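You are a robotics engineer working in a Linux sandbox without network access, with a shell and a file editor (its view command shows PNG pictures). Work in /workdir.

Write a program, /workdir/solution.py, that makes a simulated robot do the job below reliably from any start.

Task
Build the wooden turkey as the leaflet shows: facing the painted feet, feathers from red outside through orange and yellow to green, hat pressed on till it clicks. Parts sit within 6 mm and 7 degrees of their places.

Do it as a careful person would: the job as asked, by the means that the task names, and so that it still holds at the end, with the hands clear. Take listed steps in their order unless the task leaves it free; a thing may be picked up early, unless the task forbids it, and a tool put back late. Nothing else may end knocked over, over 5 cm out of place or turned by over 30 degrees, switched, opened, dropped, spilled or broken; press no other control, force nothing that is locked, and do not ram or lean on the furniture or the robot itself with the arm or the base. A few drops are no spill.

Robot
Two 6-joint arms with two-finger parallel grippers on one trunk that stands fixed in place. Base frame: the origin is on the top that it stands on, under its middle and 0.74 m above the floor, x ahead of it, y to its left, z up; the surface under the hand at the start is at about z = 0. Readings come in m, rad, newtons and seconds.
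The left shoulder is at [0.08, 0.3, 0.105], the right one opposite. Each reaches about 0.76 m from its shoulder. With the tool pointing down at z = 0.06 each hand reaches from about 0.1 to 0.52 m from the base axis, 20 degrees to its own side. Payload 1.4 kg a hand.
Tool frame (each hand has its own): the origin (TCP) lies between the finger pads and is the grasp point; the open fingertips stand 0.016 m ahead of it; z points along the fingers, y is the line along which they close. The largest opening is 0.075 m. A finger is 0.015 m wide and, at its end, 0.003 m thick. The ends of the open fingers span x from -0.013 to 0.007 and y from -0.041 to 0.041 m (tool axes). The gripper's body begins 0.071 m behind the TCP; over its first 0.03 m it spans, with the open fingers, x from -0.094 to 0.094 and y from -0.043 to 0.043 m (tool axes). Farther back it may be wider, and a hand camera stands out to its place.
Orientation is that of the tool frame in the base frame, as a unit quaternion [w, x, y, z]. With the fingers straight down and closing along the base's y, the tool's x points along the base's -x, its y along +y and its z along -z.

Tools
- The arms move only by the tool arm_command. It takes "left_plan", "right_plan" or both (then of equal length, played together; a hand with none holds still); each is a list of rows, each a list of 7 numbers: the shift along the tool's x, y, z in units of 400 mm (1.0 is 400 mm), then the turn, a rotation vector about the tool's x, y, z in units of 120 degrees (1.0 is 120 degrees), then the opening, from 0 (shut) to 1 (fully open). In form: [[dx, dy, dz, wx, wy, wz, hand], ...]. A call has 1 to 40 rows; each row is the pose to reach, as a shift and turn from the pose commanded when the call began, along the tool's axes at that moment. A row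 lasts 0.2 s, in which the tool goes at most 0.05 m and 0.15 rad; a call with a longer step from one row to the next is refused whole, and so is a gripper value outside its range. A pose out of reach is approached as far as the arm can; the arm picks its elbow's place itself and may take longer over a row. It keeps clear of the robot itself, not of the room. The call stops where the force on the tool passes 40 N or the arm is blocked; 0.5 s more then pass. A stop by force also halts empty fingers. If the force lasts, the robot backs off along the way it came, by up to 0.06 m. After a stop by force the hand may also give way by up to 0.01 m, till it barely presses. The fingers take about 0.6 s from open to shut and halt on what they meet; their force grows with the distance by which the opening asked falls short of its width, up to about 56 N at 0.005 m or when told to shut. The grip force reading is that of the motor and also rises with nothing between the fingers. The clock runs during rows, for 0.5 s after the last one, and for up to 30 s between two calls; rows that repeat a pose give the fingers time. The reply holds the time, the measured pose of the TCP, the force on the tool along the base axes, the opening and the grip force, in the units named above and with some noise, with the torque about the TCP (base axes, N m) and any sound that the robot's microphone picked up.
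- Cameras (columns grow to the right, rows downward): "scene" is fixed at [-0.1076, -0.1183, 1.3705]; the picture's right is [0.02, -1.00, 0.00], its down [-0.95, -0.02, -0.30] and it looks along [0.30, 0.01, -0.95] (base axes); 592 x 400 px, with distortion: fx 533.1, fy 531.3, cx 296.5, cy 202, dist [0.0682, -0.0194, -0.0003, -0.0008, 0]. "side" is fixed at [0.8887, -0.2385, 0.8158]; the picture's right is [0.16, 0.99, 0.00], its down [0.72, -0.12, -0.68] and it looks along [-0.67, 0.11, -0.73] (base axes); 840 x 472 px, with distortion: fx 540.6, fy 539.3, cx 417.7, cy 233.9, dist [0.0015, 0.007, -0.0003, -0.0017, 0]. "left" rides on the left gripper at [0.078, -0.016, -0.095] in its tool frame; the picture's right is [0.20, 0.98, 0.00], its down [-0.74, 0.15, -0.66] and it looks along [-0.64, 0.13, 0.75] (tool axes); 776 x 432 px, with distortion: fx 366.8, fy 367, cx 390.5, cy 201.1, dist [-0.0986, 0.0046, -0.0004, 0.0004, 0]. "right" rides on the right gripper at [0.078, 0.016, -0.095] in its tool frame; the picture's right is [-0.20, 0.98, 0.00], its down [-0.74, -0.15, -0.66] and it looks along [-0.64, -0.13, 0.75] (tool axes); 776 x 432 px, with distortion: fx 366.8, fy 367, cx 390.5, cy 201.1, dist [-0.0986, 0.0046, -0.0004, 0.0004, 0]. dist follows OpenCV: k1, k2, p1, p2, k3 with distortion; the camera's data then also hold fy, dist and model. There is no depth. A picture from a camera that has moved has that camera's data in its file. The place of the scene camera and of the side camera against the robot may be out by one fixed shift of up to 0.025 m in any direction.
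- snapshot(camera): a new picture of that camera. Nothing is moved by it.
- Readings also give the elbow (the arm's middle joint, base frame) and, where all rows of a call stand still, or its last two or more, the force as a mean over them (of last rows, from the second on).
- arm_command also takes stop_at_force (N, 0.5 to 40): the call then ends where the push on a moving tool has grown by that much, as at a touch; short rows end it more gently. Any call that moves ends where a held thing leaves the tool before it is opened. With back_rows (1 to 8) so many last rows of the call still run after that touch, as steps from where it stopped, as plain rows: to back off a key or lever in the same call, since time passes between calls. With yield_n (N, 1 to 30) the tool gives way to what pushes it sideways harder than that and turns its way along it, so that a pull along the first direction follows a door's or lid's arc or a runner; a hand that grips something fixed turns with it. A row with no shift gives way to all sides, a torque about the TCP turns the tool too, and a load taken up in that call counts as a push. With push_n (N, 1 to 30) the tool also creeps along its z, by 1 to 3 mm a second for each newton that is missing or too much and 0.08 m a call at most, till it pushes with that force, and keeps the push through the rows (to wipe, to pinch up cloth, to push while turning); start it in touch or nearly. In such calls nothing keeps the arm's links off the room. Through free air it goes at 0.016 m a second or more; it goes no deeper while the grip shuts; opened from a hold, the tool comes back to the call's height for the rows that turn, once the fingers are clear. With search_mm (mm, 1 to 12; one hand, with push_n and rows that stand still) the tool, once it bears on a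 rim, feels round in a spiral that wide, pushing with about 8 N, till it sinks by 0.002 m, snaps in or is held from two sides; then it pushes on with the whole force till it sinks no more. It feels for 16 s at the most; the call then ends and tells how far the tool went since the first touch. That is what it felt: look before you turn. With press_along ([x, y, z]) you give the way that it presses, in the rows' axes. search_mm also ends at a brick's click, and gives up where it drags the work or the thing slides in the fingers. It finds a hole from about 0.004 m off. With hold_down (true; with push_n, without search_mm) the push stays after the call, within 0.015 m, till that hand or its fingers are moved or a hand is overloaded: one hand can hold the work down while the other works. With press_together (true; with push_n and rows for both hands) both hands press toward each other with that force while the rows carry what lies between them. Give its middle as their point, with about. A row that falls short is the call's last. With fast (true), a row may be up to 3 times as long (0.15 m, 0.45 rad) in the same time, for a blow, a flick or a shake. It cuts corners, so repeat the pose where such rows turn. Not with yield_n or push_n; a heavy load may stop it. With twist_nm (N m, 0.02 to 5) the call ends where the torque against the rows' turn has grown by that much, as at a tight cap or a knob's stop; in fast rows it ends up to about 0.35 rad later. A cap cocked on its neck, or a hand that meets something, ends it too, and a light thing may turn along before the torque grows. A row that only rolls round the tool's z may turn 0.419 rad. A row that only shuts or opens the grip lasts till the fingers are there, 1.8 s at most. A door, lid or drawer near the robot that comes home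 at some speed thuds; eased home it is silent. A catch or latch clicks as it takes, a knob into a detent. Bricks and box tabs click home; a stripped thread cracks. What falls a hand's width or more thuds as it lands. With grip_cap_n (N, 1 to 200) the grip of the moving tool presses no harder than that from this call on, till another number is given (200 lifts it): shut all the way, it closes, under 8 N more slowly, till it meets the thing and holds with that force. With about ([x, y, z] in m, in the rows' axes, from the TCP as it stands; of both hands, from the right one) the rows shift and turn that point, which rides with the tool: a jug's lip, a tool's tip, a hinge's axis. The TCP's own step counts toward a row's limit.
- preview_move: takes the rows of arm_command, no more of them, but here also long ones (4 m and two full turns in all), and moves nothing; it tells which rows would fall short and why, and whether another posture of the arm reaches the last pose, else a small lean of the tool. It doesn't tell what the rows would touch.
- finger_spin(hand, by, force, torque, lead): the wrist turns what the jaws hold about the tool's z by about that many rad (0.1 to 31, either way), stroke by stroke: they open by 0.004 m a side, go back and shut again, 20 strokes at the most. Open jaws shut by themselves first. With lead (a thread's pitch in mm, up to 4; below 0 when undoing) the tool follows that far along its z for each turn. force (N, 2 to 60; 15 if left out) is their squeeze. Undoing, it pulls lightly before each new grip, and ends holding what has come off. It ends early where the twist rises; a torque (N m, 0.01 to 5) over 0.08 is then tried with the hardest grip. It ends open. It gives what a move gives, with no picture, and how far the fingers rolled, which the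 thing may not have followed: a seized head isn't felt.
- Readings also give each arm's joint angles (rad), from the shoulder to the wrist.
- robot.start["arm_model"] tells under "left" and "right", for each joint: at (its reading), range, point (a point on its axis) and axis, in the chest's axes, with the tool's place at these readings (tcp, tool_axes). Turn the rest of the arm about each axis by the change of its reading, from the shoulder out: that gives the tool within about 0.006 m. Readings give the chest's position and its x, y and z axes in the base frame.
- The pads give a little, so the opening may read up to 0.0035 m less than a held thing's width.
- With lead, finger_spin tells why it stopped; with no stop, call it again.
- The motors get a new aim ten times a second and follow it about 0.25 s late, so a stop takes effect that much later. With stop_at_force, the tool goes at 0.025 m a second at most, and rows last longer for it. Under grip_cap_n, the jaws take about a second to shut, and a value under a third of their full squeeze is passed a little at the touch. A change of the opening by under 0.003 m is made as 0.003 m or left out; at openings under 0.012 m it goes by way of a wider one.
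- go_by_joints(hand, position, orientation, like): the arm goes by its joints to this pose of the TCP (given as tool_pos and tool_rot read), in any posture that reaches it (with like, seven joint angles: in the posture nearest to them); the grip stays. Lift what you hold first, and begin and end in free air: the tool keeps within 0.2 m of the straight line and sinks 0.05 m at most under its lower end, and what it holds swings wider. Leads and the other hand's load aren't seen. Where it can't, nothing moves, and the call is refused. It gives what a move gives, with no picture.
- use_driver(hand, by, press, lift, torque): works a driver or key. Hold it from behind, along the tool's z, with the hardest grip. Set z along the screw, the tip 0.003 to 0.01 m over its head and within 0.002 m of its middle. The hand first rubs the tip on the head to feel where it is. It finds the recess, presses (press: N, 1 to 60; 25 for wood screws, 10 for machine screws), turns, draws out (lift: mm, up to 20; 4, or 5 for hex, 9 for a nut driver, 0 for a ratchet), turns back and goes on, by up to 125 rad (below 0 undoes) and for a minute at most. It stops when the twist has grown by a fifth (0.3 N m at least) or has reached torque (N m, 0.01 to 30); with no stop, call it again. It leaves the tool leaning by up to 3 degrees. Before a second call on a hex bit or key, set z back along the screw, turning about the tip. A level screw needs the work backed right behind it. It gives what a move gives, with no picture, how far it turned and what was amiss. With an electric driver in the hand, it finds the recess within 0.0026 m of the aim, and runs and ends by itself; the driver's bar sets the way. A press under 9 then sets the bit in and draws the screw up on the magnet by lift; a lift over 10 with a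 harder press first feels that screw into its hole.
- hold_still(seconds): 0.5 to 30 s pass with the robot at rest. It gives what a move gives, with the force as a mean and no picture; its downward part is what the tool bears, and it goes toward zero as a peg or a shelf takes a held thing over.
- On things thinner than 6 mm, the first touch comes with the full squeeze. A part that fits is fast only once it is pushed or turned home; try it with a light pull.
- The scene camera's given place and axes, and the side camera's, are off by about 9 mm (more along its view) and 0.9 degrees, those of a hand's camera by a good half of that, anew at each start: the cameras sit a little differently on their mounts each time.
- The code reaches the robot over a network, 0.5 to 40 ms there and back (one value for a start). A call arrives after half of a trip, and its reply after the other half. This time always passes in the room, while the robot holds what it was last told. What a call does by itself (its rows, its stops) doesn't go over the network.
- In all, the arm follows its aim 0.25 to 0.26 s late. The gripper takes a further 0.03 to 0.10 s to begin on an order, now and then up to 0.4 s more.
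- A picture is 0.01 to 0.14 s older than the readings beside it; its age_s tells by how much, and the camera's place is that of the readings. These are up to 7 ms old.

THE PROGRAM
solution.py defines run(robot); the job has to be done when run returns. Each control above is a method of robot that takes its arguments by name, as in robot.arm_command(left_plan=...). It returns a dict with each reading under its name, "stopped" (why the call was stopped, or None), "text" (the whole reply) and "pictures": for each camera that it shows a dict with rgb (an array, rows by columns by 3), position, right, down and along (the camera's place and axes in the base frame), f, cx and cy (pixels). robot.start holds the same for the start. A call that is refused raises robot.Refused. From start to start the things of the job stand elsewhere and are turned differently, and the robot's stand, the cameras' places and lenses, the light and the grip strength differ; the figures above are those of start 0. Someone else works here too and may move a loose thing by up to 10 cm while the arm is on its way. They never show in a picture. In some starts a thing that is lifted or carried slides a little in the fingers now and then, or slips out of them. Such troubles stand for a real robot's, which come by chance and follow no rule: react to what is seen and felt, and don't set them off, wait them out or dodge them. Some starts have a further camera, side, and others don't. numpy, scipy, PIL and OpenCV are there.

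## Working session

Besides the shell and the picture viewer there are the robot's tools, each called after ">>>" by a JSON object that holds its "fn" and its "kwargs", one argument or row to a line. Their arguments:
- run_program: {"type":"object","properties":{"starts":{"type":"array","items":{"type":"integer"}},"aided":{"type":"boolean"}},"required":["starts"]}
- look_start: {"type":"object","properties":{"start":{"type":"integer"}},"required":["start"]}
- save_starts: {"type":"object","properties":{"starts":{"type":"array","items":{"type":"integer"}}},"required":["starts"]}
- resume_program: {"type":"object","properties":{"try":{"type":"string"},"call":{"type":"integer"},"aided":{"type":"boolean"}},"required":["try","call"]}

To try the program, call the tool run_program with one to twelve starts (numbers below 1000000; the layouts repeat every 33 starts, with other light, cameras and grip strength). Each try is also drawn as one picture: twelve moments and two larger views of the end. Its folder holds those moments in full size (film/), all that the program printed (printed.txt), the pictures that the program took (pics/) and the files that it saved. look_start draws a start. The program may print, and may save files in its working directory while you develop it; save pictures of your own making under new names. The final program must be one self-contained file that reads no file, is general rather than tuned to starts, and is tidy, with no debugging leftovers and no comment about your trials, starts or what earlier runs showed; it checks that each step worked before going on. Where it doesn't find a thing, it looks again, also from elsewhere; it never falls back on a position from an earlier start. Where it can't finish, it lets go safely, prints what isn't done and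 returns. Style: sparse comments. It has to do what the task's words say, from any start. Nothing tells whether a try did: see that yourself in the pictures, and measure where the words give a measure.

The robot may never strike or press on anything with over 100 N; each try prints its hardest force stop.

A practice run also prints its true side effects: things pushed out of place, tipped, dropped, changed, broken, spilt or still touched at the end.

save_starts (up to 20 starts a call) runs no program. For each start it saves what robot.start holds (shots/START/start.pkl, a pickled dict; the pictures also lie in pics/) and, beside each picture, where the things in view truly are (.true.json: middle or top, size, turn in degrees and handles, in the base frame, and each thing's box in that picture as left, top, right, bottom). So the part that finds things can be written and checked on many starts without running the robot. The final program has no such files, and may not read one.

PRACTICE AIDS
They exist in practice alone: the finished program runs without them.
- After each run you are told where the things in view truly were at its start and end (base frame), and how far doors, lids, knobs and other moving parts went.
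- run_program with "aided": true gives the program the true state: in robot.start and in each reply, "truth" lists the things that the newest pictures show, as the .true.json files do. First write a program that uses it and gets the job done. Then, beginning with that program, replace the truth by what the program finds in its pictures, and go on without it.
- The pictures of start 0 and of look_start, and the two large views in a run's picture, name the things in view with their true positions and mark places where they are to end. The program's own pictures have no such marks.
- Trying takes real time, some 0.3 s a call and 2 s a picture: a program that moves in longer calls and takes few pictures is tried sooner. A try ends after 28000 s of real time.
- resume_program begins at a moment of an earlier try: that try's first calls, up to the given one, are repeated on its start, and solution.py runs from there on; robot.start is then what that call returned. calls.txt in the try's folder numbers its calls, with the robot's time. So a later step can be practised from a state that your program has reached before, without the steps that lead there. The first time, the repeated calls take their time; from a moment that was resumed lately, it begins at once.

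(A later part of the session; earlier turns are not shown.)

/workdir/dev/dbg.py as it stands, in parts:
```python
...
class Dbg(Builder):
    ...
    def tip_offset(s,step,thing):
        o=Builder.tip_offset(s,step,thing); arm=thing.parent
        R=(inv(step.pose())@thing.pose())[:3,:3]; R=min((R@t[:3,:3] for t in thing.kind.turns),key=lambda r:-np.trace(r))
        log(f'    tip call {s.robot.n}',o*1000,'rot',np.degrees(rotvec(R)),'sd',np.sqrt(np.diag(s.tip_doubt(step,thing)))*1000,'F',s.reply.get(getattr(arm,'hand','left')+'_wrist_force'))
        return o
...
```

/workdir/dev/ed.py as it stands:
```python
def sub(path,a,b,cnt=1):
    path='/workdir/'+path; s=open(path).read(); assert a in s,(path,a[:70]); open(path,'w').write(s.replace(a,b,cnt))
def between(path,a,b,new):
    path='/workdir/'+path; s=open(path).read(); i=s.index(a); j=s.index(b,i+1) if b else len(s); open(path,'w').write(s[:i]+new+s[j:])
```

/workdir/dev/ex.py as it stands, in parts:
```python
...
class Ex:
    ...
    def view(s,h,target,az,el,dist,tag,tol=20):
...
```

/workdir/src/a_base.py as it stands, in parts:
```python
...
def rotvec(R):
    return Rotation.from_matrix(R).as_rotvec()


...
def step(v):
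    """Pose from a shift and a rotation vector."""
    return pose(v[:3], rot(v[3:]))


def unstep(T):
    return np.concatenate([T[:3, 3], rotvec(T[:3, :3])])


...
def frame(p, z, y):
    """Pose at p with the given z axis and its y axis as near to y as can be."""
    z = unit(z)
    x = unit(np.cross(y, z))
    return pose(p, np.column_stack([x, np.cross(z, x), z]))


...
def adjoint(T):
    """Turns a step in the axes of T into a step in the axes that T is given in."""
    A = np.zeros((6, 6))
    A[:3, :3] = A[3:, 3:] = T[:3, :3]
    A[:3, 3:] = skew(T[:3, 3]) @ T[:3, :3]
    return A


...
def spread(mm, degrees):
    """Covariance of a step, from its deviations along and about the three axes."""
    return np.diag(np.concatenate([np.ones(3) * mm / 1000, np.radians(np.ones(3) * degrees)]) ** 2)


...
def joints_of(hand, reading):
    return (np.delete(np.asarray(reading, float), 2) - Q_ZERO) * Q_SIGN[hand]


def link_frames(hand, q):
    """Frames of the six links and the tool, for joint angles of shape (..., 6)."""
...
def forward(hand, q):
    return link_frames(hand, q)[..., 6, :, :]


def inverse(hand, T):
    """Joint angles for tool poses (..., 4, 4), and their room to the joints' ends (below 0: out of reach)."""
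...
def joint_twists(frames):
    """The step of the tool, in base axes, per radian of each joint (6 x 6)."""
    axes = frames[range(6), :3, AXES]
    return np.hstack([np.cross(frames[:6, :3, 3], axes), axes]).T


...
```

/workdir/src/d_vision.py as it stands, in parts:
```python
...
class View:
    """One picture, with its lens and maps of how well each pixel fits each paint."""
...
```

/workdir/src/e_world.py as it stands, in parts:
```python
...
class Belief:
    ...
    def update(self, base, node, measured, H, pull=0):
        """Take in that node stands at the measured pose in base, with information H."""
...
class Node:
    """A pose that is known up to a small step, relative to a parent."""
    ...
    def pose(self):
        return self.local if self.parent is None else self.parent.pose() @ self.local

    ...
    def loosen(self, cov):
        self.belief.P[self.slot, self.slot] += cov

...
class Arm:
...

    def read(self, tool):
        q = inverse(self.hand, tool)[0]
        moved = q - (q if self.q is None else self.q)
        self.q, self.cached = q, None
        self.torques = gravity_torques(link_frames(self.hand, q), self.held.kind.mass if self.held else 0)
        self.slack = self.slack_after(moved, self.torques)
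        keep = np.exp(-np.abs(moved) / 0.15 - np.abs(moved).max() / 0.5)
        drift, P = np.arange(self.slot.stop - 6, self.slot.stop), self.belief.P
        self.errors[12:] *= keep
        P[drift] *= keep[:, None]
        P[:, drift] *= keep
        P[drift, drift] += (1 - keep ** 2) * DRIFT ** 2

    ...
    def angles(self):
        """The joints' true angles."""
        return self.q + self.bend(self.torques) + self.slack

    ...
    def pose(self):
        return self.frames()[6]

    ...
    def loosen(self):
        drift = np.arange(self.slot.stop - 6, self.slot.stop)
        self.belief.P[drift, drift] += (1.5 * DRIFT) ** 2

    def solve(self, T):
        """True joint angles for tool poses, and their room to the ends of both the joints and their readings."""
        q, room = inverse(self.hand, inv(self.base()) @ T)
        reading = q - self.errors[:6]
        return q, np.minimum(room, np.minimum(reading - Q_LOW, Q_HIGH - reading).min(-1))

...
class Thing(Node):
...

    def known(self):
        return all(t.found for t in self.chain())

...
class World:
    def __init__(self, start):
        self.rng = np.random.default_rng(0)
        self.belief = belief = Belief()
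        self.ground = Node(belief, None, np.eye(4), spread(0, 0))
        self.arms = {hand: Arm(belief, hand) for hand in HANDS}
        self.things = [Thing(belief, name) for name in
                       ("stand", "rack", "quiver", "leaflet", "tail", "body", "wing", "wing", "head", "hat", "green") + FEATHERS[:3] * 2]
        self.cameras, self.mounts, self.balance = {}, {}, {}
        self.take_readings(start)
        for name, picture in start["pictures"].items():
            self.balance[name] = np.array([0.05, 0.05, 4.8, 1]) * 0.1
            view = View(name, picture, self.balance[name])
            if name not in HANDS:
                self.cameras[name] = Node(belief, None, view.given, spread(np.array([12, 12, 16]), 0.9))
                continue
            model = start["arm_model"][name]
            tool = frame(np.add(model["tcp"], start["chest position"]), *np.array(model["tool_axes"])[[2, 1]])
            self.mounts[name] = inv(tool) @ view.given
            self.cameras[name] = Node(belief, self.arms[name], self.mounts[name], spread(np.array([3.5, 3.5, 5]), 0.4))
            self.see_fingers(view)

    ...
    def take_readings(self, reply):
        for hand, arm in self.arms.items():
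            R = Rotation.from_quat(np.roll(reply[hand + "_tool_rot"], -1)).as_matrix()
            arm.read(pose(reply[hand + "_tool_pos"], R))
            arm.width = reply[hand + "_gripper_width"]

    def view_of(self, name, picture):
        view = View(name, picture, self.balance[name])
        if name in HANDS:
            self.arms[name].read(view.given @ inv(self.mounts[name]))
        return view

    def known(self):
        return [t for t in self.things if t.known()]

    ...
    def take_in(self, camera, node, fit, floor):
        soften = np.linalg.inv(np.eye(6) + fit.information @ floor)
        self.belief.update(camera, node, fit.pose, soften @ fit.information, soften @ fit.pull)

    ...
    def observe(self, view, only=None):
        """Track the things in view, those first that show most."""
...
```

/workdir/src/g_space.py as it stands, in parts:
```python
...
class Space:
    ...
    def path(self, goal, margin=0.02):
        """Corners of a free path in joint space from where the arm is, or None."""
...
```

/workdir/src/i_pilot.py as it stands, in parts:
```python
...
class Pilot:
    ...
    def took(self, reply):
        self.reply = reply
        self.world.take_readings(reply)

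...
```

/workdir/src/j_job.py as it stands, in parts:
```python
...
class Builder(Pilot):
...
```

```bash
cd /workdir && W=320 dev/L | grep -v "  look"
```

```text
021_start0
0 0 [-1.  1.  1.  1. -1. -1.] d 1.0 moved [6.8 6.3 1.6 7.1 6.  8. ] lag [3.  7.9 4.4 9.1 7.6 5.8] creep [-4.9 -0.6 -1.8  9.2 -3.1 -8.4] kin [ 3.8  1.8 15.9] innov [-1.6  1.8  0.5]
0 1 [-1.  1.  1.  1. -1. -1.] d 1.0 moved [ 4.6  3.8  0.4 -5.3  1.9  5.7] lag [4.2 5.7 6.8 6.3 9.7 9.5] creep [-4.2 -2.4 -0.3  6.1 -1.6 -4.5] kin [ 3.1  2.4 15.8] innov [-0.5  1.5  0.4]
0 2 [-1.  1.  1.  1. -1. -1.] d 1.0 moved [ 4.   1.   1.9 -7.5  1.8  7.1] lag [ 5.4  8.1  6.2  8.7 10.6  7.9] creep [-4.9 -2.1 -2.4  9.3 -2.  -6. ] kin [ 3.3  2.7 15.8] innov [-0.7  1.4  0.5]
0 3 [-1.  1.  1.  1. -1. -1.] d 1.0 moved [ 3.5  3.2  3.  -9.4  1.7  3.9] lag [ 7.8  8.   6.6  9.7 11.9 11.1] creep [-3.9 -2.3 -2.9  9.6 -1.  -4.8] kin [ 4.   2.7 15.5] innov [-1.2  1.5  0.7]
0 4 [-1.  1.  1.  1. -1. -1.] d 1.0 moved [ 4.4  3.2  2.4 -7.9  0.5  4.3] lag [ 8.3  8.1  8.   9.  13.3 12.6] creep [-3.6 -3.5 -1.9  7.5 -0.7 -3.5] kin [ 3.8  3.  15.4] innov [-0.9  1.3  0.7]
1 0 [ 1. -1. -1. -1.  1. -1.] d 2.0 moved [ 3.6 -1.3  3.3  4.4  3.1  3.2] lag [ 7.6 15.7 22.3  7.  15.4 10.5] creep [ 3.3  3.5  0.7 -7.1  1.  -3.9] kin [ 1.9  2.1 16.7] innov [0.7 1.5 0.9]
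1 1 [ 1. -1. -1. -1.  1. -1.] d 2.0 moved [ 0.4 -2.3  6.6  6.2  0.3  3.9] lag [ 6.  16.5 17.   9.9 16.1 12.5] creep [ 3.5  1.8  1.6 -7.5  0.7 -5.9] kin [ 1.2  0.4 18.1] innov [-0.1  0.9  0.8]
1 2 [ 1. -1. -1. -1.  1. -1.] d 2.0 moved [-2.5 -3.9  4.1  5.   0.9  3.4] lag [ 7.  20.5 13.3 14.5 16.5 17. ] creep [ 3.   3.6  0.6 -5.4  0.5 -2.7] kin [ 0.4 -0.9 18.9] innov [-0.6  1.1  0.5]
1 3 [ 1. -1. -1. -1.  1. -1.] d 2.0 moved [-3.   9.9 -0.7 12.9 -0.  17. ] lag [ 9.   9.1 15.4  8.9 18.1  4.6] creep [  4.4   1.1   4.1 -10.6   0.9  -6.2] kin [-2.4 -2.  20.6] innov [-0.8  1.2  1.1]
1 4 [ 1. -1. -1. -1.  1. -1.] d 2.0 moved [-0.3 -2.8 -0.5  6.6  2.5  3.7] lag [ 6.9 12.8 13.8 15.  16.7  9.1] creep [ 4.   2.6  0.1 -5.5  1.3 -4. ] kin [-3.3 -2.1 21.2] innov [-0.1  0.7  1. ]
2 0 [-1.  1.  1. -1. -1.  1.] d 1.5 moved [ 6.4 -1.1  6.5 13.9  5.6  7. ] lag [ 3.4 15.2 -0.5 -2.5  8.   7.3] creep [ -3.7   0.2  -4.4 -11.2  -1.2   7.3] kin [-1.6 -3.4 21.5] innov [-1.9  1.4  0.6]
2 1 [-1.  1.  1. -1. -1.  1.] d 1.5 moved [ 3.5  2.2  2.5  7.4  0.4 -2.9] lag [ 5.1 14.4  2.9  2.8 10.3  4.4] creep [-3.1 -1.9 -2.4 -7.  -0.2  2.5] kin [-2.6 -3.2 21.5] innov [-0.8  1.1  0.6]
2 2 [-1.  1.  1. -1. -1.  1.] d 1.5 moved [ 5.4  7.2  5.8 12.2  1.4 -3. ] lag [ 4.3 10.5  1.  -0.9 10.6  6.4] creep [ -3.9  -0.1  -4.4 -11.2  -0.8   7. ] kin [-1.1 -3.2 19.9] innov [-0.8  1.   1. ]
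2 3 [-1.  1.  1. -1. -1.  1.] d 1.5 moved [ 4.7  1.4  3.2  9.5  0.5 -7. ] lag [ 5.  10.8  3.7  2.4 12.5  7.8] creep [-3.8 -1.6 -3.  -9.5 -0.5  6.9] kin [-1.3 -3.4 20.1] innov [-0.6  1.3  0.8]
2 4 [-1.  1.  1. -1. -1.  1.] d 1.5 moved [ 3.8  1.6  3.4  9.9  0.5 -6.9] lag [ 6.5 12.2  4.8  3.5 14.   9.3] creep [-3.8 -1.4 -3.2 -9.9 -0.3  7.1] kin [-1.1 -3.6 20.2] innov [-0.7  1.4  0.7]
3 0 [-1. -1.  1. -1.  1. -1.] d 1.0 moved [ 5.5 -3.  -0.6  3.1  0.6  4.5] lag [ 4.3 17.5  6.6  8.3 17.9  9.2] creep [-4.6  2.4 -1.8 -7.8  2.  -5.5] kin [-1.8 -2.7 20.2] innov [-0.2  0.6  0.7]
3 1 [-1. -1.  1. -1.  1. -1.] d 1.0 moved [ 5.  -2.3  1.5  7.9 -2.1  6.1] lag [ 4.9 18.4  7.9  9.2 19.   9.6] creep [-4.6  2.3 -1.4 -7.6  2.1 -5.9] kin [-1.1 -3.6 20.3] innov [-0.8  1.5  0.5]
3 2 [-1. -1.  1. -1.  1. -1.] d 1.0 moved [ 4.8 -1.9  1.8  7.7 -2.1  6.1] lag [ 5.8 19.   8.5 10.2 20.  10.5] creep [-4.4  2.  -2.1 -7.9  2.2 -6. ] kin [-1.  -3.4 20.3] innov [-1.   1.4  0.5]
3 3 [-1. -1.  1. -1.  1. -1.] d 1.0 moved [4.7 3.1 4.4 9.8 3.4 7. ] lag [ 6.5 14.9  7.2  9.3 15.4 10.4] creep [ -4.3   0.8  -3.  -10.3   1.8  -7.8] kin [-2.6 -2.9 20.3] innov [-0.9  1.3  0.6]
3 4 [-1. -1.  1. -1.  1. -1.] d 1.0 moved [ 4.8 -0.3  3.  10.5 -2.   8.6] lag [ 7.  15.4  8.2 10.1 16.6 10.7] creep [ -4.7   0.1  -2.8 -10.2   2.4  -8.6] kin [-2.8 -3.  20.3] innov [-0.7  1.5  0.4]
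4 0 [-1. -1.  1. -1. -1. -1.] d 2.0 moved [ 4.  -0.2  3.8 13.1  2.8  8.8] lag [ 5.7 14.6  2.3 -1.7 10.8  4.9] creep [-4.3  1.5 -3.3 -9.8 -1.1 -6.4] kin [-2.6 -3.4 20.3] innov [-1.   2.1  0.5]
4 1 [-1. -1.  1. -1. -1. -1.] d 2.0 moved [ 4.3 -1.5  3.3  9.8  1.1  6.4] lag [ 7.7 16.6  4.3  0.3 12.8  6.9] creep [-4.2  1.5 -3.2 -9.9 -1.1 -6.6] kin [-2.7 -2.8 20.1] innov [-0.9  1.5  0.6]
4 2 [-1. -1.  1. -1. -1. -1.] d 2.0 moved [ 4.8 -0.6  3.6 10.1  1.2  7.6] lag [ 9.1 17.7  5.9  2.1 14.6  8. ] creep [-4.   1.4 -2.9 -9.2 -0.7 -6.1] kin [-2.8 -2.7 20.2] innov [-0.9  1.3  0.8]
4 3 [-1. -1.  1. -1. -1. -1.] d 2.0 moved [ 4.1 -1.   3.2  9.3  0.7  6.2] lag [11.  19.3  7.5  4.1 16.6  9.8] creep [-3.7  1.  -3.3 -9.1 -0.6 -6. ] kin [-2.9 -2.7 20.3] innov [-0.7  1.4  0.5]
4 4 [-1. -1.  1. -1. -1. -1.] d 2.0 moved [4.3 2.5 3.  7.8 0.3 5.4] lag [12.4 17.8  9.8  7.4 19.  12.4] creep [-3.1  2.5 -2.5 -9.3  0.3 -5.3] kin [-3.7 -2.2 20.7] innov [-0.8  1.4  0.5]
5 0 [-1.  1.  1. -1. -1. -1.] d 1.5 moved [ 5.2  5.   4.5 12.8  4.2  8.7] lag [ 4.6  9.2  1.5 -1.4  9.4  5. ] creep [ -4.9  -1.   -4.1 -12.   -2.5  -8.5] kin [-2.5 -2.3 19.6] innov [-1.5  1.6  0.9]
5 1 [-1.  1.  1. -1. -1. -1.] d 1.5 moved [5.6 2.9 2.7 9.2 1.9 5.5] lag [ 5.4  8.8  4.4  2.8 11.5  9.5] creep [-5.2 -2.9 -2.  -9.1 -2.2 -5.1] kin [-2.9 -2.1 19.7] innov [-1.   1.5  0.8]
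5 2 [-1.  1.  1. -1. -1. -1.] d 1.5 moved [5.3 2.6 2.7 9.6 2.2 5.3] lag [ 6.8 10.7  5.2  3.9 13.  10.8] creep [-4.8 -2.7 -2.3 -9.2 -2.1 -4.8] kin [-2.7 -2.2 19.7] innov [-1.1  1.7  0.7]
5 3 [-1.  1.  1. -1. -1. -1.] d 1.5 moved [ 5.4  4.5  4.3 12.1  2.8  7.3] lag [ 7.6 10.3  4.7  2.4 13.8  9.9] creep [ -4.1   0.4  -5.1 -10.4  -0.9  -5.3] kin [-1.9 -2.1 19.1] innov [-1.1  1.5  0.7]
5 4 [-1.  1.  1. -1. -1. -1.] d 1.5 moved [ 4.8  1.3  6.9 13.8  2.7 10.1] lag [ 8.4 10.2  4.3  0.5 13.5  6.6] creep [ -4.3   0.9  -5.5 -13.5  -1.3  -9.9] kin [-1.1 -1.8 18.5] innov [-1.   1.4  0.8]
6 0 [ 1. -1.  1. -1. -1.  1.] d 1.0 moved [5.8 0.4 0.  6.5 2.8 5.7] lag [ 5.5 14.   6.   4.9 10.7  8.5] creep [ 3.3  2.2 -2.8 -8.3 -0.8  2.9] kin [-1.3 -3.  20.2] innov [-0.3  1.8  0.4]
6 1 [ 1. -1.  1. -1. -1.  1.] d 1.0 moved [-3.1 -1.5  2.4  8.5  3.8 -3.1] lag [ 6.3 14.2  7.3  5.7  8.7  9.6] creep [ 4.2  2.  -2.1 -8.4 -2.8  5.5] kin [-0.4 -2.7 20.2] innov [-1.1  1.3  0.4]
6 2 [ 1. -1.  1. -1. -1.  1.] d 1.0 moved [-3.7 -2.4  1.7  7.9  2.6 -4.7] lag [ 6.8 15.7  8.7  7.2  9.8  9.9] creep [ 3.6  2.7 -1.4 -7.6 -2.5  4.8] kin [-0.3 -3.  20.2] innov [-1.1  1.5  0.4]
6 3 [ 1. -1.  1. -1. -1.  1.] d 1.0 moved [-4.6 -1.7  1.5  7.8  2.7 -6.3] lag [ 8.8 15.7  9.7  8.  10.5 12.4] creep [ 5.   1.8 -1.4 -8.  -2.7  6.4] kin [-0.5 -3.  20.3] innov [-0.9  1.6  0.3]
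6 4 [ 1. -1.  1. -1. -1.  1.] d 1.0 moved [-2.2 -2.1  2.3  8.1  0.6 -1.3] lag [ 7.  17.   9.8  8.8 13.6  8.2] creep [ 4.3  2.6 -2.  -8.5 -0.6  5.3] kin [-0.6 -2.8 20. ] innov [-0.5  1.   1. ]
[ 0.  38.5 52.7  5.2 -4.7 -0. ]
time 99.01212048530579 85.96554851531982 250 172.8
```

```bash
cd /workdir && cat > /tmp/a.py <<'EOF'
import sys; sys.path.insert(0,'/workdir/dev')
import os; os.chdir('/tmp')
from dbg import *
np.set_printoptions(precision=2)
R=pickle.load(open('/workdir/runs/021_start0/rec.pkl','rb'))
b=pickle.load(open('/workdir/runs/019_start0/state_108.pkl','rb')); w=b.world
def tool(rep,h): return pose(rep[h+'_tool_pos'],Rotation.from_quat(np.roll(rep[h+'_tool_rot'],-1)).as_matrix())
def given(p): return pose(p['position'],Rotation.from_matrix(np.column_stack([p['right'],p['down'],p['along']])).as_matrix())
n,name,kw,out=[r for r in R['rec'] if r[1]=='snapshot'][0]
print({k:v for k,v in out.items() if k not in('pictures','text')}); print({k:v for k,v in out['pictures'][kw['camera']].items() if k!='rgb'})
S=pickle.load(open('/workdir/shots/0/start.pkl','rb'))
for h in HANDS:
    print(S['arm_model'][h]['tcp'],S['arm_model'][h]['tool_axes'],S[h+'_tool_pos'],S[h+'_tool_rot'],S[h+'_joint angles'])
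    print('mount by reading',unstep(inv(w.mounts[h])@inv(tool(S,h))@given(S['pictures'][h]))*1000)
    print('mount by joints',unstep(inv(w.mounts[h])@inv(forward(h,joints_of(h,S[h+'_joint angles'])))@given(S['pictures'][h]))*1000)
    print('mount',w.mounts[h][:3,3]*1000)
D=[];E=[];F=[]
for n,name,kw,out in R['rec']:
    h='right'; q=inverse(h,tool(out,h))[0] if h+'_tool_pos' in out else None
    if q is not None: D.append(unstep(inv(forward(h,joints_of(h,out[h+'_joint angles'])))@tool(out,h))*1000)
    if name=='snapshot' and kw['camera']==h and q is not None:
        E.append(unstep(inv(tool(out,h))@given(out['pictures'][h])@inv(w.mounts[h]))*1000)
        F.append(unstep(inv(forward(h,joints_of(h,out[h+'_joint angles'])))@given(out['pictures'][h])@inv(w.mounts[h]))*1000)
for A in (D,E,F):
    if A: print(np.mean(A,0),np.std(A,0))
EOF
python3 /tmp/a.py
```

```text
{'stopped': None, 'taken': ''}
{'position': array([ 0.1 , -0.04,  0.12]), 'right': array([0.23, 0.95, 0.19]), 'down': array([-0.07, -0.18,  0.98]), 'along': array([ 0.97, -0.24,  0.03]), 'f': 366.8, 'cx': 390.5, 'cy': 201.1, 'fy': 367.0, 'dist': array([-0.1,  0. , -0. ,  0. ,  0. ]), 'model': 'radial', 'age_s': 0.042}
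[0.3977, 0.294, 0.0212] [[-1.0, -0.0034, 0.0038], [-0.0035, 0.9999, -0.0105], [-0.0037, -0.0106, -0.9999]] [0.3976, 0.294, 0.1262] [-0.002, -0.002, 1.0, -0.005] [0.01, 0.435, 0.0, 1.288, 1.421, 1.56, 0.014]
mount by reading [ 0.08  0.06  0.06 -0.15 -0.82 -0.02]
mount by joints [-0.16 -0.17 -0.    1.12 -0.03  0.67]
mount [ 78.32 -16.95 -96.13]
[0.3983, -0.2939, 0.0042] [[-1.0, 0.0032, 0.0027], [0.0032, 0.9999, 0.01], [-0.0026, 0.01, -0.9999]] [0.3983, -0.2937, 0.1092] [-0.002, 0.002, 1.0, 0.005] [0.01, 0.433, 0.0, 1.36, 1.351, 1.56, 0.014]
mount by reading [-0.29 -0.14  0.02 -1.35  0.75 -0.44]
mount by joints [ 0.29  0.04 -0.23 -0.08 -0.04 -1.13]
mount [ 79.3   16.09 -94.44]
[-0.    0.05 -0.03  0.07  0.37 -0.05] [0.21 0.27 0.21 1.05 1.01 1.35]
```

```bash
cd /workdir && cat > /tmp/a.py <<'EOF'
import sys; sys.path.insert(0,'/workdir/dev')
import os; os.chdir('/tmp')
from dbg import *
np.set_printoptions(precision=2)
b=pickle.load(open('/workdir/runs/019_start0/state_108.pkl','rb')); w=b.world
def tool(rep,h): return pose(rep[h+'_tool_pos'],Rotation.from_quat(np.roll(rep[h+'_tool_rot'],-1)).as_matrix())
def given(p): return pose(p['position'],Rotation.from_matrix(np.column_stack([p['right'],p['down'],p['along']])).as_matrix())
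for run in ('016_start0','019_start0'):
  R=pickle.load(open(f'/workdir/runs/{run}/rec.pkl','rb')); last=dict(R['start'])
  for n,name,kw,out in R['rec']:
    if name!='snapshot': last.update(out); continue
    h=kw['camera']
    if h not in HANDS or h+'_tool_pos' not in last: continue
    G=given(out['pictures'][h])@inv(w.mounts[h]); T=tool(last,h)
    print(n,h,'tool axes',unstep(inv(T)@G)*1000,'base',(G[:3,3]-T[:3,3])*1000,rotvec(G[:3,:3]@T[:3,:3].T)*1000,'q',np.array(joints_of(h,last[h+'_joint angles'])))
print(out['pictures'][h]['position'].tolist(),out['pictures'][h]['right'].tolist())
EOF
python3 /tmp/a.py
```

```text
11 left tool axes [ 0.66  0.53  0.77 -1.26  1.49 -1.8 ] base [-0.29 -0.94 -0.58] [-1.69  2.04 -0.02] q [ 0.23 -0.6   2.19  1.12  0.64 -1.3 ]
14 left tool axes [ 0.68  0.21  0.95 -1.64  1.31 -0.7 ] base [-0.68 -0.86 -0.46] [ 0.34  1.99 -0.91] q [-0.53  0.05  1.75  0.94  0.65 -1.4 ]
19 right tool axes [-1.17 -1.43 -0.85  0.07 -0.27  1.92] base [-0.8  -1.83 -0.4 ] [ 0.67  0.8  -1.64] q [ 0.29 -0.49  2.07  0.93 -0.28  1.44]
22 right tool axes [-2.65 -0.96 -0.95  0.84  0.12 -0.75] base [-2.5  -1.6  -0.07] [0.18 0.7  0.87] q [-0.68 -0.19  1.81  1.09 -0.22  1.54]
29 right tool axes [-1.9  -1.21  0.21  0.34 -2.77 -0.06] base [-1.39 -1.67  0.63] [-2.73  0.54 -0.3 ] q [-0.21  0.47  1.2   1.32  0.48  1.42]
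32 right tool axes [-1.79 -1.22 -0.02  0.06 -0.2   0.74] base [-1.36 -1.49  0.79] [-0.18 -0.29 -0.69] q [-0.25  0.49  1.32  1.17  0.48  1.36]
39 right tool axes [-1.54 -1.61  0.01  1.51 -0.52 -0.71] base [-1.73 -1.26  0.61] [-0.42  1.69 -0.14] q [-0.27  0.49  1.26  1.21  0.47  1.33]
42 right tool axes [-0.06 -0.52 -0.56  0.23 -0.4   0.16] base [-0.28 -0.53  0.48] [-0.14 -0.38 -0.28] q [ 0.66 -0.2   2.09  0.81  0.3   0.69]
45 right tool axes [ 0.33 -0.23 -1.14  0.24  0.24 -0.35] base [-0.89 -0.21  0.79] [-0.36  0.26  0.2 ] q [ 0.65 -0.2   2.13  0.76  0.3   0.68]
49 right tool axes [ 0.05 -0.05 -0.54 -0.75  2.11 -0.22] base [-0.32 -0.05  0.44] [0.72 2.01 0.72] q [ 0.65 -0.18  2.18  0.7   0.31  0.69]
54 right tool axes [ 0.28 -0.44 -0.85  1.93  0.15 -0.67] base [-0.71 -0.42  0.57] [-1.98  0.35 -0.38] q [ 0.74 -0.26  2.05  0.94  0.34  0.77]
59 right tool axes [-0.43 -1.45 -0.25  1.23  0.35  1.25] base [-0.91 -1.19  0.33] [-0.19  0.85 -1.57] q [-0.8  -0.5   2.09  1.23 -0.01  0.08]
62 right tool axes [-0.85 -1.4  -0.37  1.8  -1.59 -0.24] base [-0.67 -1.42  0.58] [-2.35  0.38 -0.41] q [-0.81 -0.49  2.22  1.08 -0.    0.08]
69 right tool axes [-0.75 -1.18 -0.42  0.49 -0.37  0.06] base [-0.56 -1.21  0.61] [-0.57  0.11 -0.23] q [-0.8  -0.46  2.16  1.11 -0.    0.09]
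72 right tool axes [ 0.25 -0.31 -0.38  1.3  -0.49  1.06] base [-0.37 -0.31  0.27] [-0.99 -0.28 -1.42] q [0.69 0.13 1.61 1.15 0.13 0.77]
75 right tool axes [-0.26 -0.5  -0.52 -0.68 -1.46  0.83] base [ 0.06 -0.55  0.53] [ 0.76 -1.47 -0.73] q [0.68 0.13 1.67 1.09 0.13 0.76]
79 right tool axes [ 0.19 -0.43 -0.57  0.77  0.41  0.17] base [-0.38 -0.43  0.46] [-0.65  0.5  -0.34] q [0.68 0.13 1.73 1.03 0.14 0.78]
84 right tool axes [ 0.2  -0.19 -0.48  1.1   0.76  0.  ] base [-0.35 -0.19  0.39] [-0.97  0.89 -0.24] q [0.72 0.12 1.54 1.24 0.15 0.81]
89 right tool axes [-1.76 -1.29 -0.26 -2.2  -1.13  0.95] base [-1.41 -1.67  0.17] [-1.18 -2.13 -1.02] q [-0.72  0.12  1.78  1.16 -0.05  0.91]
92 right tool axes [-2.12 -1.37 -0.1  -0.37 -1.48 -0.58] base [-1.5  -2.03 -0.01] [-1.55 -0.27  0.45] q [-0.71  0.14  1.9   1.02 -0.05  0.92]
99 right tool axes [-1.99 -1.39 -0.05 -0.73 -0.37 -0.13] base [-1.48 -1.92 -0.07] [-0.41 -0.71  0.1 ] q [-0.71  0.14  1.85  1.09 -0.05  0.91]
102 right tool axes [-0.4  -0.33 -1.47 -0.03  0.33 -0.76] base [-0.95 -0.3   1.21] [-0.54  0.36  0.51] q [ 1.31 -0.17  2.13  0.94  0.88  1.32]
105 right tool axes [ 0.05 -0.36 -1.71  0.91 -0.5  -0.6 ] base [-1.41 -0.28  1.  ] [-1.08 -0.37 -0.37] q [ 1.26 -0.19  2.13  0.89  0.87  1.25]
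108 right tool axes [-0.55 -0.41 -1.58 -1.36 -1.11  0.1 ] base [-0.95 -0.4   1.38] [ 0.84 -1.19  0.98] q [ 1.21 -0.23  2.17  0.8   0.86  1.1 ]
113 right tool axes [-0.08 -0.51 -1.48 -1.77  0.96 -1.1 ] base [-1.17 -0.44  0.95] [0.32 0.81 2.13] q [ 1.26 -0.19  2.13  0.89  0.87  1.25]
116 right tool axes [-0.32  0.05 -0.81 -1.81  0.42  1.47] base [-0.45  0.04  0.75] [2.29 0.18 0.59] q [ 1.19 -0.2   2.19  0.74  0.85  1.11]
121 right tool axes [-0.06 -0.39 -1.44 -0.88 -0.8  -0.19] base [-1.14 -0.28  0.92] [ 0.28 -0.89  0.76] q [ 1.21 -0.15  2.11  0.86  0.86  1.23]
124 right tool axes [-0.16 -0.78 -1.41 -0.29  0.94 -0.78] base [-1.14 -0.71  0.91] [-0.33  0.93  0.77] q [ 1.13 -0.14  2.14  0.7   0.85  1.1 ]
129 right tool axes [-0.5  -0.79 -1.32 -0.27  1.41 -0.12] base [-0.84 -0.74  1.17] [0.27 1.36 0.36] q [ 1.2  -0.13  2.1   0.86  0.86  1.22]
132 right tool axes [-0.07 -0.6  -1.11  0.18 -0.24 -1.  ] base [-0.85 -0.47  0.8 ] [-0.88 -0.1   0.55] q [ 1.09 -0.05  2.01  0.86  0.77  1.13]
89 right tool axes [-1.89 -1.39  0.05 -0.04  0.2  -0.36] base [-1.5  -1.8  -0.16] [ 0.17 -0.05  0.38] q [-0.72  0.12  1.78  1.16 -0.05  0.91]
92 right tool axes [-2.33 -1.31  0.27  0.07 -0.76  1.27] base [-1.43 -2.25 -0.37] [-0.64  0.1  -1.33] q [-0.71  0.14  1.9   1.03 -0.05  0.92]
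99 right tool axes [-1.95 -1.33  0.01 -0.16 -0.51  0.52] base [-1.41 -1.89 -0.12] [-0.47 -0.14 -0.56] q [-0.71  0.14  1.85  1.09 -0.05  0.91]
102 right tool axes [-0.15 -0.52 -1.29 -0.91 -0.4  -0.46] base [-0.96 -0.47  0.9 ] [ 0.17 -0.47  0.98] q [ 1.3  -0.18  2.13  0.93  0.87  1.31]
107 right tool axes [ 0.07 -0.14 -1.42  0.9  -0.99 -0.36] base [-1.17 -0.07  0.82] [-0.93 -0.88 -0.53] q [ 1.27 -0.19  2.13  0.92  0.87  1.27]
108 left tool axes [-2.    0.29  1.17  0.32 -1.17 -0.33] base [-0.52 -2.09  0.93] [-0.82  0.94  0.18] q [-0.61  0.56  1.24  1.36  1.    1.34]
114 left tool axes [-1.9   0.56  1.06 -2.05 -0.38  0.02] base [-0.23 -2.07  0.85] [-0.54 -1.02  1.74] q [-0.61  0.56  1.24  1.36  1.    1.34]
115 right tool axes [-0.35 -0.43 -1.27 -1.54 -0.22 -1.11] base [-0.83 -0.39  1.03] [ 0.03 -0.31  1.89] q [ 1.17 -0.18  2.19  0.73  0.85  1.11]
117 left tool axes [-1.97  0.6   1.13 -1.98 -0.42  0.09] base [-0.24 -2.17  0.85] [-0.6  -1.01  1.65] q [-0.61  0.56  1.24  1.36  1.    1.34]
118 right tool axes [ 0.18 -0.07 -1.69 -1.51  0.83 -1.14] base [-1.45  0.03  0.89] [0.09 0.73 1.94] q [ 1.18 -0.18  2.18  0.73  0.85  1.11]
[0.1389, -0.0447, 0.1079] [0.2177, 0.9536, 0.2082]
```

```bash
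cd /workdir && python3 - <<'EOF'
import sys; sys.path.insert(0,'dev')
from ed import *
sub('src/e_world.py','''    def read(self, tool):
        q = inverse(self.hand, tool)[0]
''','''    def read(self, tool, q):
        """Take in the readings of the tool's pose and of the joints, which are both rounded."""
        frames = link_frames(self.hand, q)
        weights = 0.0004 / np.array([0.0001] * 3 + [0.001] * 3)
        J = weights[:, None] * adjoint(inv(frames[6])) @ joint_twists(frames)
        q = q + np.linalg.solve(np.eye(6) + J.T @ J, J.T @ (weights * unstep(inv(frames[6]) @ tool)))
''')
sub('src/e_world.py','''arm.read(pose(reply[hand + "_tool_pos"], R))''','''arm.read(pose(reply[hand + "_tool_pos"], R), joints_of(hand, reply[hand + "_joint angles"]))''')
between('src/e_world.py','    def view_of','    def known(self):\n        return [t','''    def view_of(self, name, picture):
        return View(name, picture, self.balance[name])

''')
sub('src/e_world.py','''            model = start["arm_model"][name]
            tool = frame(np.add(model["tcp"], start["chest position"]), *np.array(model["tool_axes"])[[2, 1]])
            self.mounts[name] = inv(tool) @ view.given
            self.cameras[name] = Node(belief, self.arms[name], self.mounts[name], spread(np.array([3.5, 3.5, 5]), 0.4))
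''','''            mount = inv(forward(name, self.arms[name].q)) @ view.given
            self.cameras[name] = Node(belief, self.arms[name], mount, spread(np.array([3.5, 3.5, 5]), 0.4))
''')
sub('src/e_world.py','self.cameras, self.mounts, self.balance = {}, {}, {}','self.cameras, self.balance = {}, {}')
EOF
cat > /tmp/a.py <<'EOF'
import sys; sys.path.insert(0,'/workdir/dev')
import os; os.chdir('/tmp')
from dbg import *
import e_world
R=pickle.load(open('/workdir/runs/021_start0/rec.pkl','rb'))
b=pickle.load(open('/workdir/runs/019_start0/state_108.pkl','rb')); w=b.world; arm=w.arms['right']; thing=arm.held; st=b.steps[2]
aim=b.aim['right']; k=-1; prev=None; out_=[]
for n,name,kw,out in R['rec']:
    if name=='arm_command':
        before=arm.q.copy(); b.took(out); row=np.array(kw['right_plan'][-1]); aim=aim@step(row[:6]*([0.4]*3+[rad(120)]*3)); cmd=inverse('right',aim)[0]
        dc=cmd-prev if prev is not None else cmd*0; prev=cmd; o1=Builder.tip_offset(b,st,thing); k+=1; moved=arm.q-before
        if k==0: arm.loosen()
    elif name=='snapshot':
        cam=kw['camera']; v=w.view_of(cam,out['pictures'][cam])
        w.observe(v)
        if cam=='left':
            o2=Builder.tip_offset(b,st,thing); print(k,'dc',dc*1000,'mv',moved*1000,'lag',(cmd-arm.q)*1000,'innov',(o2-o1)*1000)
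EOF
python3 /tmp/a.py
```

```text
1 dc [-18.2   2.8  28.4   4.5 -34.1 -25.7] mv [-5.2  5.8  3.3  7.  -3.8 -3.4] lag [-4.6  7.3  4.2  8.2 -9.4 -8.3] innov [-1.5  1.6  0.6]
2 dc [-1.  1.  1.  1. -1. -1.] mv [-1.3  1.1  0.2  0.2 -0.3 -1.9] lag [ -4.2   7.2   5.    9.1 -10.   -7.4] innov [0.1 0.1 0. ]
3 dc [-1.  1.  1.  1. -1. -1.] mv [ 0.2 -0.5  1.2 -0.4  0.1 -1.9] lag [ -5.4   8.7   4.8  10.5 -11.1  -6.5] innov [ 0.  -0.   0.1]
4 dc [-1.  1.  1.  1. -1. -1.] mv [1.7 0.6 0.1 1.5 0.  2.2] lag [ -8.1   9.1   5.7  10.  -12.1  -9.7] innov [-0.1 -0.2  0.1]
5 dc [-1.  1.  1.  1. -1. -1.] mv [-1.4  0.1  0.2  0.2 -0.2 -0.2] lag [ -7.8  10.    6.5  10.8 -12.9 -10.5] innov [-0. -0.  0.]
6 dc [ 23.2 -26.  -35.5 -12.9  32.5   2.4] mv [ 7.6 -1.3 -5.7  3.5  4.2  1.8] lag [  7.8 -14.8 -23.3  -5.7  15.4  -9.9] innov [1.8 0.2 0.2]
7 dc [ 2. -2. -2. -2.  2. -2.] mv [ 3.7 -0.6 -7.2  0.3  1.3 -0.1] lag [  6.  -16.2 -18.1  -7.9  16.1 -11.9] innov [-0.1  0.  -0.2]
8 dc [ 2. -2. -2. -2.  2. -2.] mv [ 0.5  0.5 -4.4  0.2  1.5  0. ] lag [  7.6 -18.7 -15.7 -10.1  16.6 -13.9] innov [-0.   0.  -0.1]
9 dc [ 2. -2. -2. -2.  2. -2.] mv [  0.1 -10.8  -3.3  -1.7   0.1 -10. ] lag [  9.4  -9.9 -14.4 -10.5  18.5  -5.9] innov [-0.1 -0.1  0.3]
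10 dc [ 2. -2. -2. -2.  2. -2.] mv [ 4.6 -0.4 -0.5  0.1  4.2  0.1] lag [  6.8 -11.5 -15.9 -12.5  16.3  -8. ] innov [ 0.2  0.1 -0.2]
11 dc [-12.7  24.3  19.8   9.1 -29.   27.3] mv [-2.1 -1.   3.3 -4.2 -4.  13.1] lag [-3.8 13.8  0.7  0.7 -8.6  6.2] innov [-1.  0. -0.]
12 dc [-1.5  1.5  1.5 -1.5 -1.5  1.5] mv [-0.7  0.1  0.1  0.1 -0.2  0.1] lag [-4.5 15.2  2.  -0.9 -9.9  7.6] innov [-0.1  0.   0. ]
13 dc [-1.5  1.5  1.5 -1.5 -1.5  1.5] mv [-2.3  6.7  1.  -1.6 -1.8  3.6] lag [-3.8 10.   2.5 -0.7 -9.6  5.5] innov [-0.3  0.3 -0.1]
14 dc [-1.5  1.5  1.5 -1.5 -1.5  1.5] mv [-1.3 -0.4  0.9 -0.4  0.  -0.1] lag [ -4.   11.9   3.1  -1.9 -11.1   7.1] innov [-0.1 -0.1  0.1]
15 dc [-1.5  1.5  1.5 -1.5 -1.5  1.5] mv [-0.   0.1  0.1 -0.  -0.   0. ] lag [ -5.5  13.2   4.5  -3.3 -12.6   8.6] innov [-0. -0.  0.]
16 dc [  0.5 -28.1  -2.1   1.9  32.8 -15.9] mv [-0.6  1.5 -2.6  5.8  2.2  2.2] lag [ -4.4 -16.3   5.1  -7.2  18.   -9.5] innov [ 0.3 -0.8  0.1]
17 dc [-1. -1.  1. -1.  1. -1.] mv [ 0.3 -1.1  0.5 -0.2  1.4  0. ] lag [ -5.7 -16.2   5.6  -8.   17.5 -10.5] innov [ 0.3  0.  -0. ]
18 dc [-1. -1.  1. -1.  1. -1.] mv [-0.1 -0.1  0.1  0.1  0.  -0. ] lag [ -6.6 -17.1   6.5  -9.1  18.5 -11.5] innov [ 0.  0. -0.]
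19 dc [-1. -1.  1. -1.  1. -1.] mv [-0.4 -1.5 -1.3  1.6  5.2  0.9] lag [ -7.2 -16.7   8.8 -11.8  14.3 -13.4] innov [ 0.1  0.1 -0. ]
20 dc [-1. -1.  1. -1.  1. -1.] mv [-0.2 -0.2 -0.   0.1  0.1 -0.1] lag [ -8.  -17.5   9.9 -12.9  15.1 -14.3] innov [ 0.  0. -0.]
21 dc [  1.9   0.9  -5.    8.9 -27.7   5.5] mv [-0.1 -1.8  2.1 -5.  -1.9 -2.9] lag [ -6.  -14.9   2.8   1.  -10.7  -5.9] innov [-0.2  0.9 -0.1]
22 dc [-2. -2.  2. -2. -2. -2.] mv [0. 0. 0. 0. 0. 0.] lag [ -8.  -16.9   4.8  -1.  -12.7  -7.9] innov [-0.  0.  0.]
23 dc [-2. -2.  2. -2. -2. -2.] mv [-1.2 -0.7  0.8 -0.6 -0.2 -1.8] lag [ -8.8 -18.2   6.   -2.4 -14.6  -8.1] innov [ 0.1 -0.1  0.1]
24 dc [-2. -2.  2. -2. -2. -2.] mv [-0.1 -0.1  0.1  0.1  0.  -0. ] lag [-10.7 -20.1   7.9  -4.5 -16.6 -10. ] innov [ 0. -0.  0.]
25 dc [-2. -2.  2. -2. -2. -2.] mv [-1.1 -4.7  0.4  0.2 -0.9 -0.1] lag [-11.6 -17.4   9.5  -6.7 -17.7 -11.9] innov [-0.1  0.1 -0.1]
26 dc [ 5.7 29.5 -6.2  5.2  5.1  4. ] mv [-0.6  3.6  1.  -1.8 -2.3 -1.9] lag [ -5.3   8.5   2.3   0.3 -10.3  -6. ] innov [-0.5  0.2  0.1]
27 dc [-1.5  1.5  1.5 -1.5 -1.5 -1.5] mv [-0.5 -0.3  1.2 -0.3  0.4  0.2] lag [ -6.3  10.3   2.6  -0.8 -12.2  -7.7] innov [-0.1 -0.1  0.1]
28 dc [-1.5  1.5  1.5 -1.5 -1.5 -1.5] mv [-1.   0.1  0.1 -0.  -0.4 -0.1] lag [ -6.8  11.7   4.1  -2.3 -13.3  -9.1] innov [-0.  -0.1  0.1]
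29 dc [-1.5  1.5  1.5 -1.5 -1.5 -1.5] mv [-0.6  3.7 -0.1  0.  -1.5 -0.1] lag [ -7.7   9.5   5.7  -3.8 -13.3 -10.5] innov [-0.1 -0.   0.1]
30 dc [-1.5  1.5  1.5 -1.5 -1.5 -1.5] mv [ 0.2  3.3  0.2 -0.2 -0.3 -1.1] lag [ -9.4   7.7   7.   -5.2 -14.5 -10.9] innov [ 0.1 -0.   0. ]
31 dc [ 24.  -23.7  -3.8   2.5   1.3  30.7] mv [ 8.9 -3.1 -1.9  0.3 -3.   8.2] lag [  5.7 -12.9   5.1  -3.  -10.2  11.5] innov [ 0.3  0.5 -0.4]
32 dc [ 1. -1.  1. -1. -1.  1.] mv [ 0.8 -0.  -0.1  0.  -0.6  1.9] lag [  5.9 -13.8   6.1  -4.  -10.6  10.6] innov [ 0. -0. -0.]
33 dc [ 1. -1.  1. -1. -1.  1.] mv [ 0.3  0.1  0.   0.1 -0.   1.8] lag [  6.6 -14.9   7.1  -5.2 -11.5   9.9] innov [ 0.  0. -0.]
34 dc [ 1. -1.  1. -1. -1.  1.] mv [ 0.1 -0.3 -0.   0.2  0.5 -0.1] lag [  7.5 -15.6   8.1  -6.4 -13.   10.9] innov [ 0.1 -0.   0. ]
35 dc [ 1. -1.  1. -1. -1.  1.] mv [ 1.9  0.1  0.2 -0.1  0.2  3.1] lag [  6.7 -16.7   9.   -7.3 -14.2   8.8] innov [ 0.1 -0.   0. ]
```

```bash
cd /workdir && cat > /tmp/a.py <<'EOF'
import sys; sys.path.insert(0,'/workdir/dev')
import os; os.chdir('/tmp')
from dbg import *
import e_world
e_world.BACKLASH=0
R=pickle.load(open('/workdir/runs/021_start0/rec.pkl','rb'))
b=pickle.load(open('/workdir/runs/019_start0/state_108.pkl','rb')); w=b.world; arm=w.arms['right']; thing=arm.held; st=b.steps[2]
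def accept(s,view,thing,fit): s.take_in(s.cameras[view.name],thing,fit,spread(0.02,0.02)); return True
World.accept=accept
aim=b.aim['right']; k=-1; prev=None; rows=[]; last=None
for n,name,kw,out in R['rec']:
    if name=='arm_command':
        before=arm.q.copy(); b.took(out); row=np.array(kw['right_plan'][-1]); aim=aim@step(row[:6]*([0.4]*3+[rad(120)]*3)); cmd=inverse('right',aim)[0]
        dc=cmd-prev if prev is not None else cmd*0; prev=cmd; o1=Builder.tip_offset(b,st,thing); k+=1; moved=arm.q-before
        arm.loosen()
    elif name=='snapshot':
        cam=kw['camera']; v=w.view_of(cam,out['pictures'][cam])
        w.observe(v)
        if cam=='left':
            off=arm.angles()-arm.q; d=off-last if last is not None else off*0; last=off
            print(k,'dc',dc*1000,'mv',moved*1000,'true-read change',d*1000)
EOF
python3 /tmp/a.py
```

```text
1 dc [-18.2   2.8  28.4   4.5 -34.1 -25.7] mv [-5.2  5.8  3.3  7.  -3.8 -3.4] true-read change [ 0.  0. -0.  0.  0.  0.]
2 dc [-1.  1.  1.  1. -1. -1.] mv [-1.3  1.1  0.2  0.2 -0.3 -1.9] true-read change [ 1.6  1.  -0.5  1.5 -0.1  1.7]
3 dc [-1.  1.  1.  1. -1. -1.] mv [ 0.2 -0.5  1.2 -0.4  0.1 -1.9] true-read change [-0.6  0.8 -1.2  0.3 -0.5 -0.1]
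4 dc [-1.  1.  1.  1. -1. -1.] mv [1.7 0.6 0.1 1.5 0.  2.2] true-read change [-1.8 -0.1 -0.  -1.3  0.  -1.8]
5 dc [-1.  1.  1.  1. -1. -1.] mv [-1.4  0.1  0.2  0.2 -0.2 -0.2] true-read change [ 0.9  0.  -0.2 -0.3 -0.3 -0.4]
6 dc [ 23.2 -26.  -35.5 -12.9  32.5   2.4] mv [ 7.6 -1.3 -5.7  3.5  4.2  1.8] true-read change [-2.5 -0.7  4.7 -0.8 -3.1  2. ]
7 dc [ 2. -2. -2. -2.  2. -2.] mv [ 3.7 -0.6 -7.2  0.3  1.3 -0.1] true-read change [-2.4 -0.   0.2 -2.3 -0.8 -2.2]
8 dc [ 2. -2. -2. -2.  2. -2.] mv [ 0.5  0.5 -4.4  0.2  1.5  0. ] true-read change [-0.4 -0.7  0.5 -0.8 -0.3 -1.2]
9 dc [ 2. -2. -2. -2.  2. -2.] mv [  0.1 -10.8  -3.3  -1.7   0.1 -10. ] true-read change [ 2.8  0.5 -1.2  1.9  1.4  1.5]
10 dc [ 2. -2. -2. -2.  2. -2.] mv [ 4.6 -0.4 -0.5  0.1  4.2  0.1] true-read change [-3.   0.2  0.4 -2.1 -1.8 -2.3]
11 dc [-12.7  24.3  19.8   9.1 -29.   27.3] mv [-2.1 -1.   3.3 -4.2 -4.  13.1] true-read change [ 2.   0.6 -3.1  3.3  3.8  1. ]
12 dc [-1.5  1.5  1.5 -1.5 -1.5  1.5] mv [-0.7  0.1  0.1  0.1 -0.2  0.1] true-read change [ 0.8  0.6 -0.5  0.5  0.2  0.6]
13 dc [-1.5  1.5  1.5 -1.5 -1.5  1.5] mv [-2.3  6.7  1.  -1.6 -1.8  3.6] true-read change [ 2.1  0.6 -0.4  0.9  1.3 -0.8]
14 dc [-1.5  1.5  1.5 -1.5 -1.5  1.5] mv [-1.3 -0.4  0.9 -0.4  0.  -0.1] true-read change [ 1.3  0.6 -0.9  0.4 -0.1  0.5]
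15 dc [-1.5  1.5  1.5 -1.5 -1.5  1.5] mv [-0.   0.1  0.1 -0.  -0.   0. ] true-read change [-0.2 -0.   0.1 -0.2 -0.2 -0.1]
16 dc [  0.5 -28.1  -2.1   1.9  32.8 -15.9] mv [-0.6  1.5 -2.6  5.8  2.2  2.2] true-read change [ 0.3 -0.9  2.  -5.2 -2.4 -1.6]
17 dc [-1. -1.  1. -1.  1. -1.] mv [ 0.3 -1.1  0.5 -0.2  1.4  0. ] true-read change [-0.5  0.6 -0.  -0.3 -1.2 -0.4]
18 dc [-1. -1.  1. -1.  1. -1.] mv [-0.1 -0.1  0.1  0.1  0.  -0. ] true-read change [-0.2 -0.  -0.2 -0.1 -0.  -0.2]
19 dc [-1. -1.  1. -1.  1. -1.] mv [-0.4 -1.5 -1.3  1.6  5.2  0.9] true-read change [ 0.1 -0.9  0.8 -0.5 -0.3 -0.4]
20 dc [-1. -1.  1. -1.  1. -1.] mv [-0.2 -0.2 -0.   0.1  0.1 -0.1] true-read change [ 0.2 -0.1  0.4 -0.1  0.3  0.2]
21 dc [  1.9   0.9  -5.    8.9 -27.7   5.5] mv [-0.1 -1.8  2.1 -5.  -1.9 -2.9] true-read change [-0.   0.9 -1.4  4.5  1.9  2.3]
22 dc [-2. -2.  2. -2. -2. -2.] mv [0. 0. 0. 0. 0. 0.] true-read change [-0.2  0.3 -0.4  0.4  0.   0.6]
23 dc [-2. -2.  2. -2. -2. -2.] mv [-1.2 -0.7  0.8 -0.6 -0.2 -1.8] true-read change [ 0.9  0.6 -0.7  0.4 -0.9  1.5]
24 dc [-2. -2.  2. -2. -2. -2.] mv [-0.1 -0.1  0.1  0.1  0.  -0. ] true-read change [-0.1 -0.   0.   0.  -0.   0.3]
25 dc [-2. -2.  2. -2. -2. -2.] mv [-1.1 -4.7  0.4  0.2 -0.9 -0.1] true-read change [-0.9  0.   0.3 -0.7  0.5 -1.6]
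26 dc [ 5.7 29.5 -6.2  5.2  5.1  4. ] mv [-0.6  3.6  1.  -1.8 -2.3 -1.9] true-read change [ 0.3 -1.2 -0.8  1.8  1.7  1.5]
27 dc [-1.5  1.5  1.5 -1.5 -1.5 -1.5] mv [-0.5 -0.3  1.2 -0.3  0.4  0.2] true-read change [ 0.3  0.7 -0.9  0.2 -0.4 -0.3]
28 dc [-1.5  1.5  1.5 -1.5 -1.5 -1.5] mv [-1.   0.1  0.1 -0.  -0.4 -0.1] true-read change [ 0.7  0.4 -0.2  0.2  0.3  0.1]
29 dc [-1.5  1.5  1.5 -1.5 -1.5 -1.5] mv [-0.6  3.7 -0.1  0.  -1.5 -0.1] true-read change [-0.  -0.3  0.4 -0.5  0.3 -0.2]
30 dc [-1.5  1.5  1.5 -1.5 -1.5 -1.5] mv [ 0.2  3.3  0.2 -0.2 -0.3 -1.1] true-read change [-0.3 -0.2  0.3 -0.3 -0.6  0.9]
31 dc [ 24.  -23.7  -3.8   2.5   1.3  30.7] mv [ 8.9 -3.1 -1.9  0.3 -3.   8.2] true-read change [-7.2  0.3  1.6  0.5 -0.6 -2.3]
32 dc [ 1. -1.  1. -1. -1.  1.] mv [ 0.8 -0.  -0.1  0.  -0.6  1.9] true-read change [-0.5 -1.   0.5 -1.1 -0.8 -1. ]
33 dc [ 1. -1.  1. -1. -1.  1.] mv [ 0.3  0.1  0.   0.1 -0.   1.8] true-read change [ 0.2 -0.2  0.2 -0.1  0.1 -1. ]
34 dc [ 1. -1.  1. -1. -1.  1.] mv [ 0.1 -0.3 -0.   0.2  0.5 -0.1] true-read change [ 0.2  0.2  0.2 -0.3 -0.7  0. ]
35 dc [ 1. -1.  1. -1. -1.  1.] mv [ 1.9  0.1  0.2 -0.1  0.2  3.1] true-read change [-0.2 -0.3 -0.1 -0.1 -0.4  0.1]
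```

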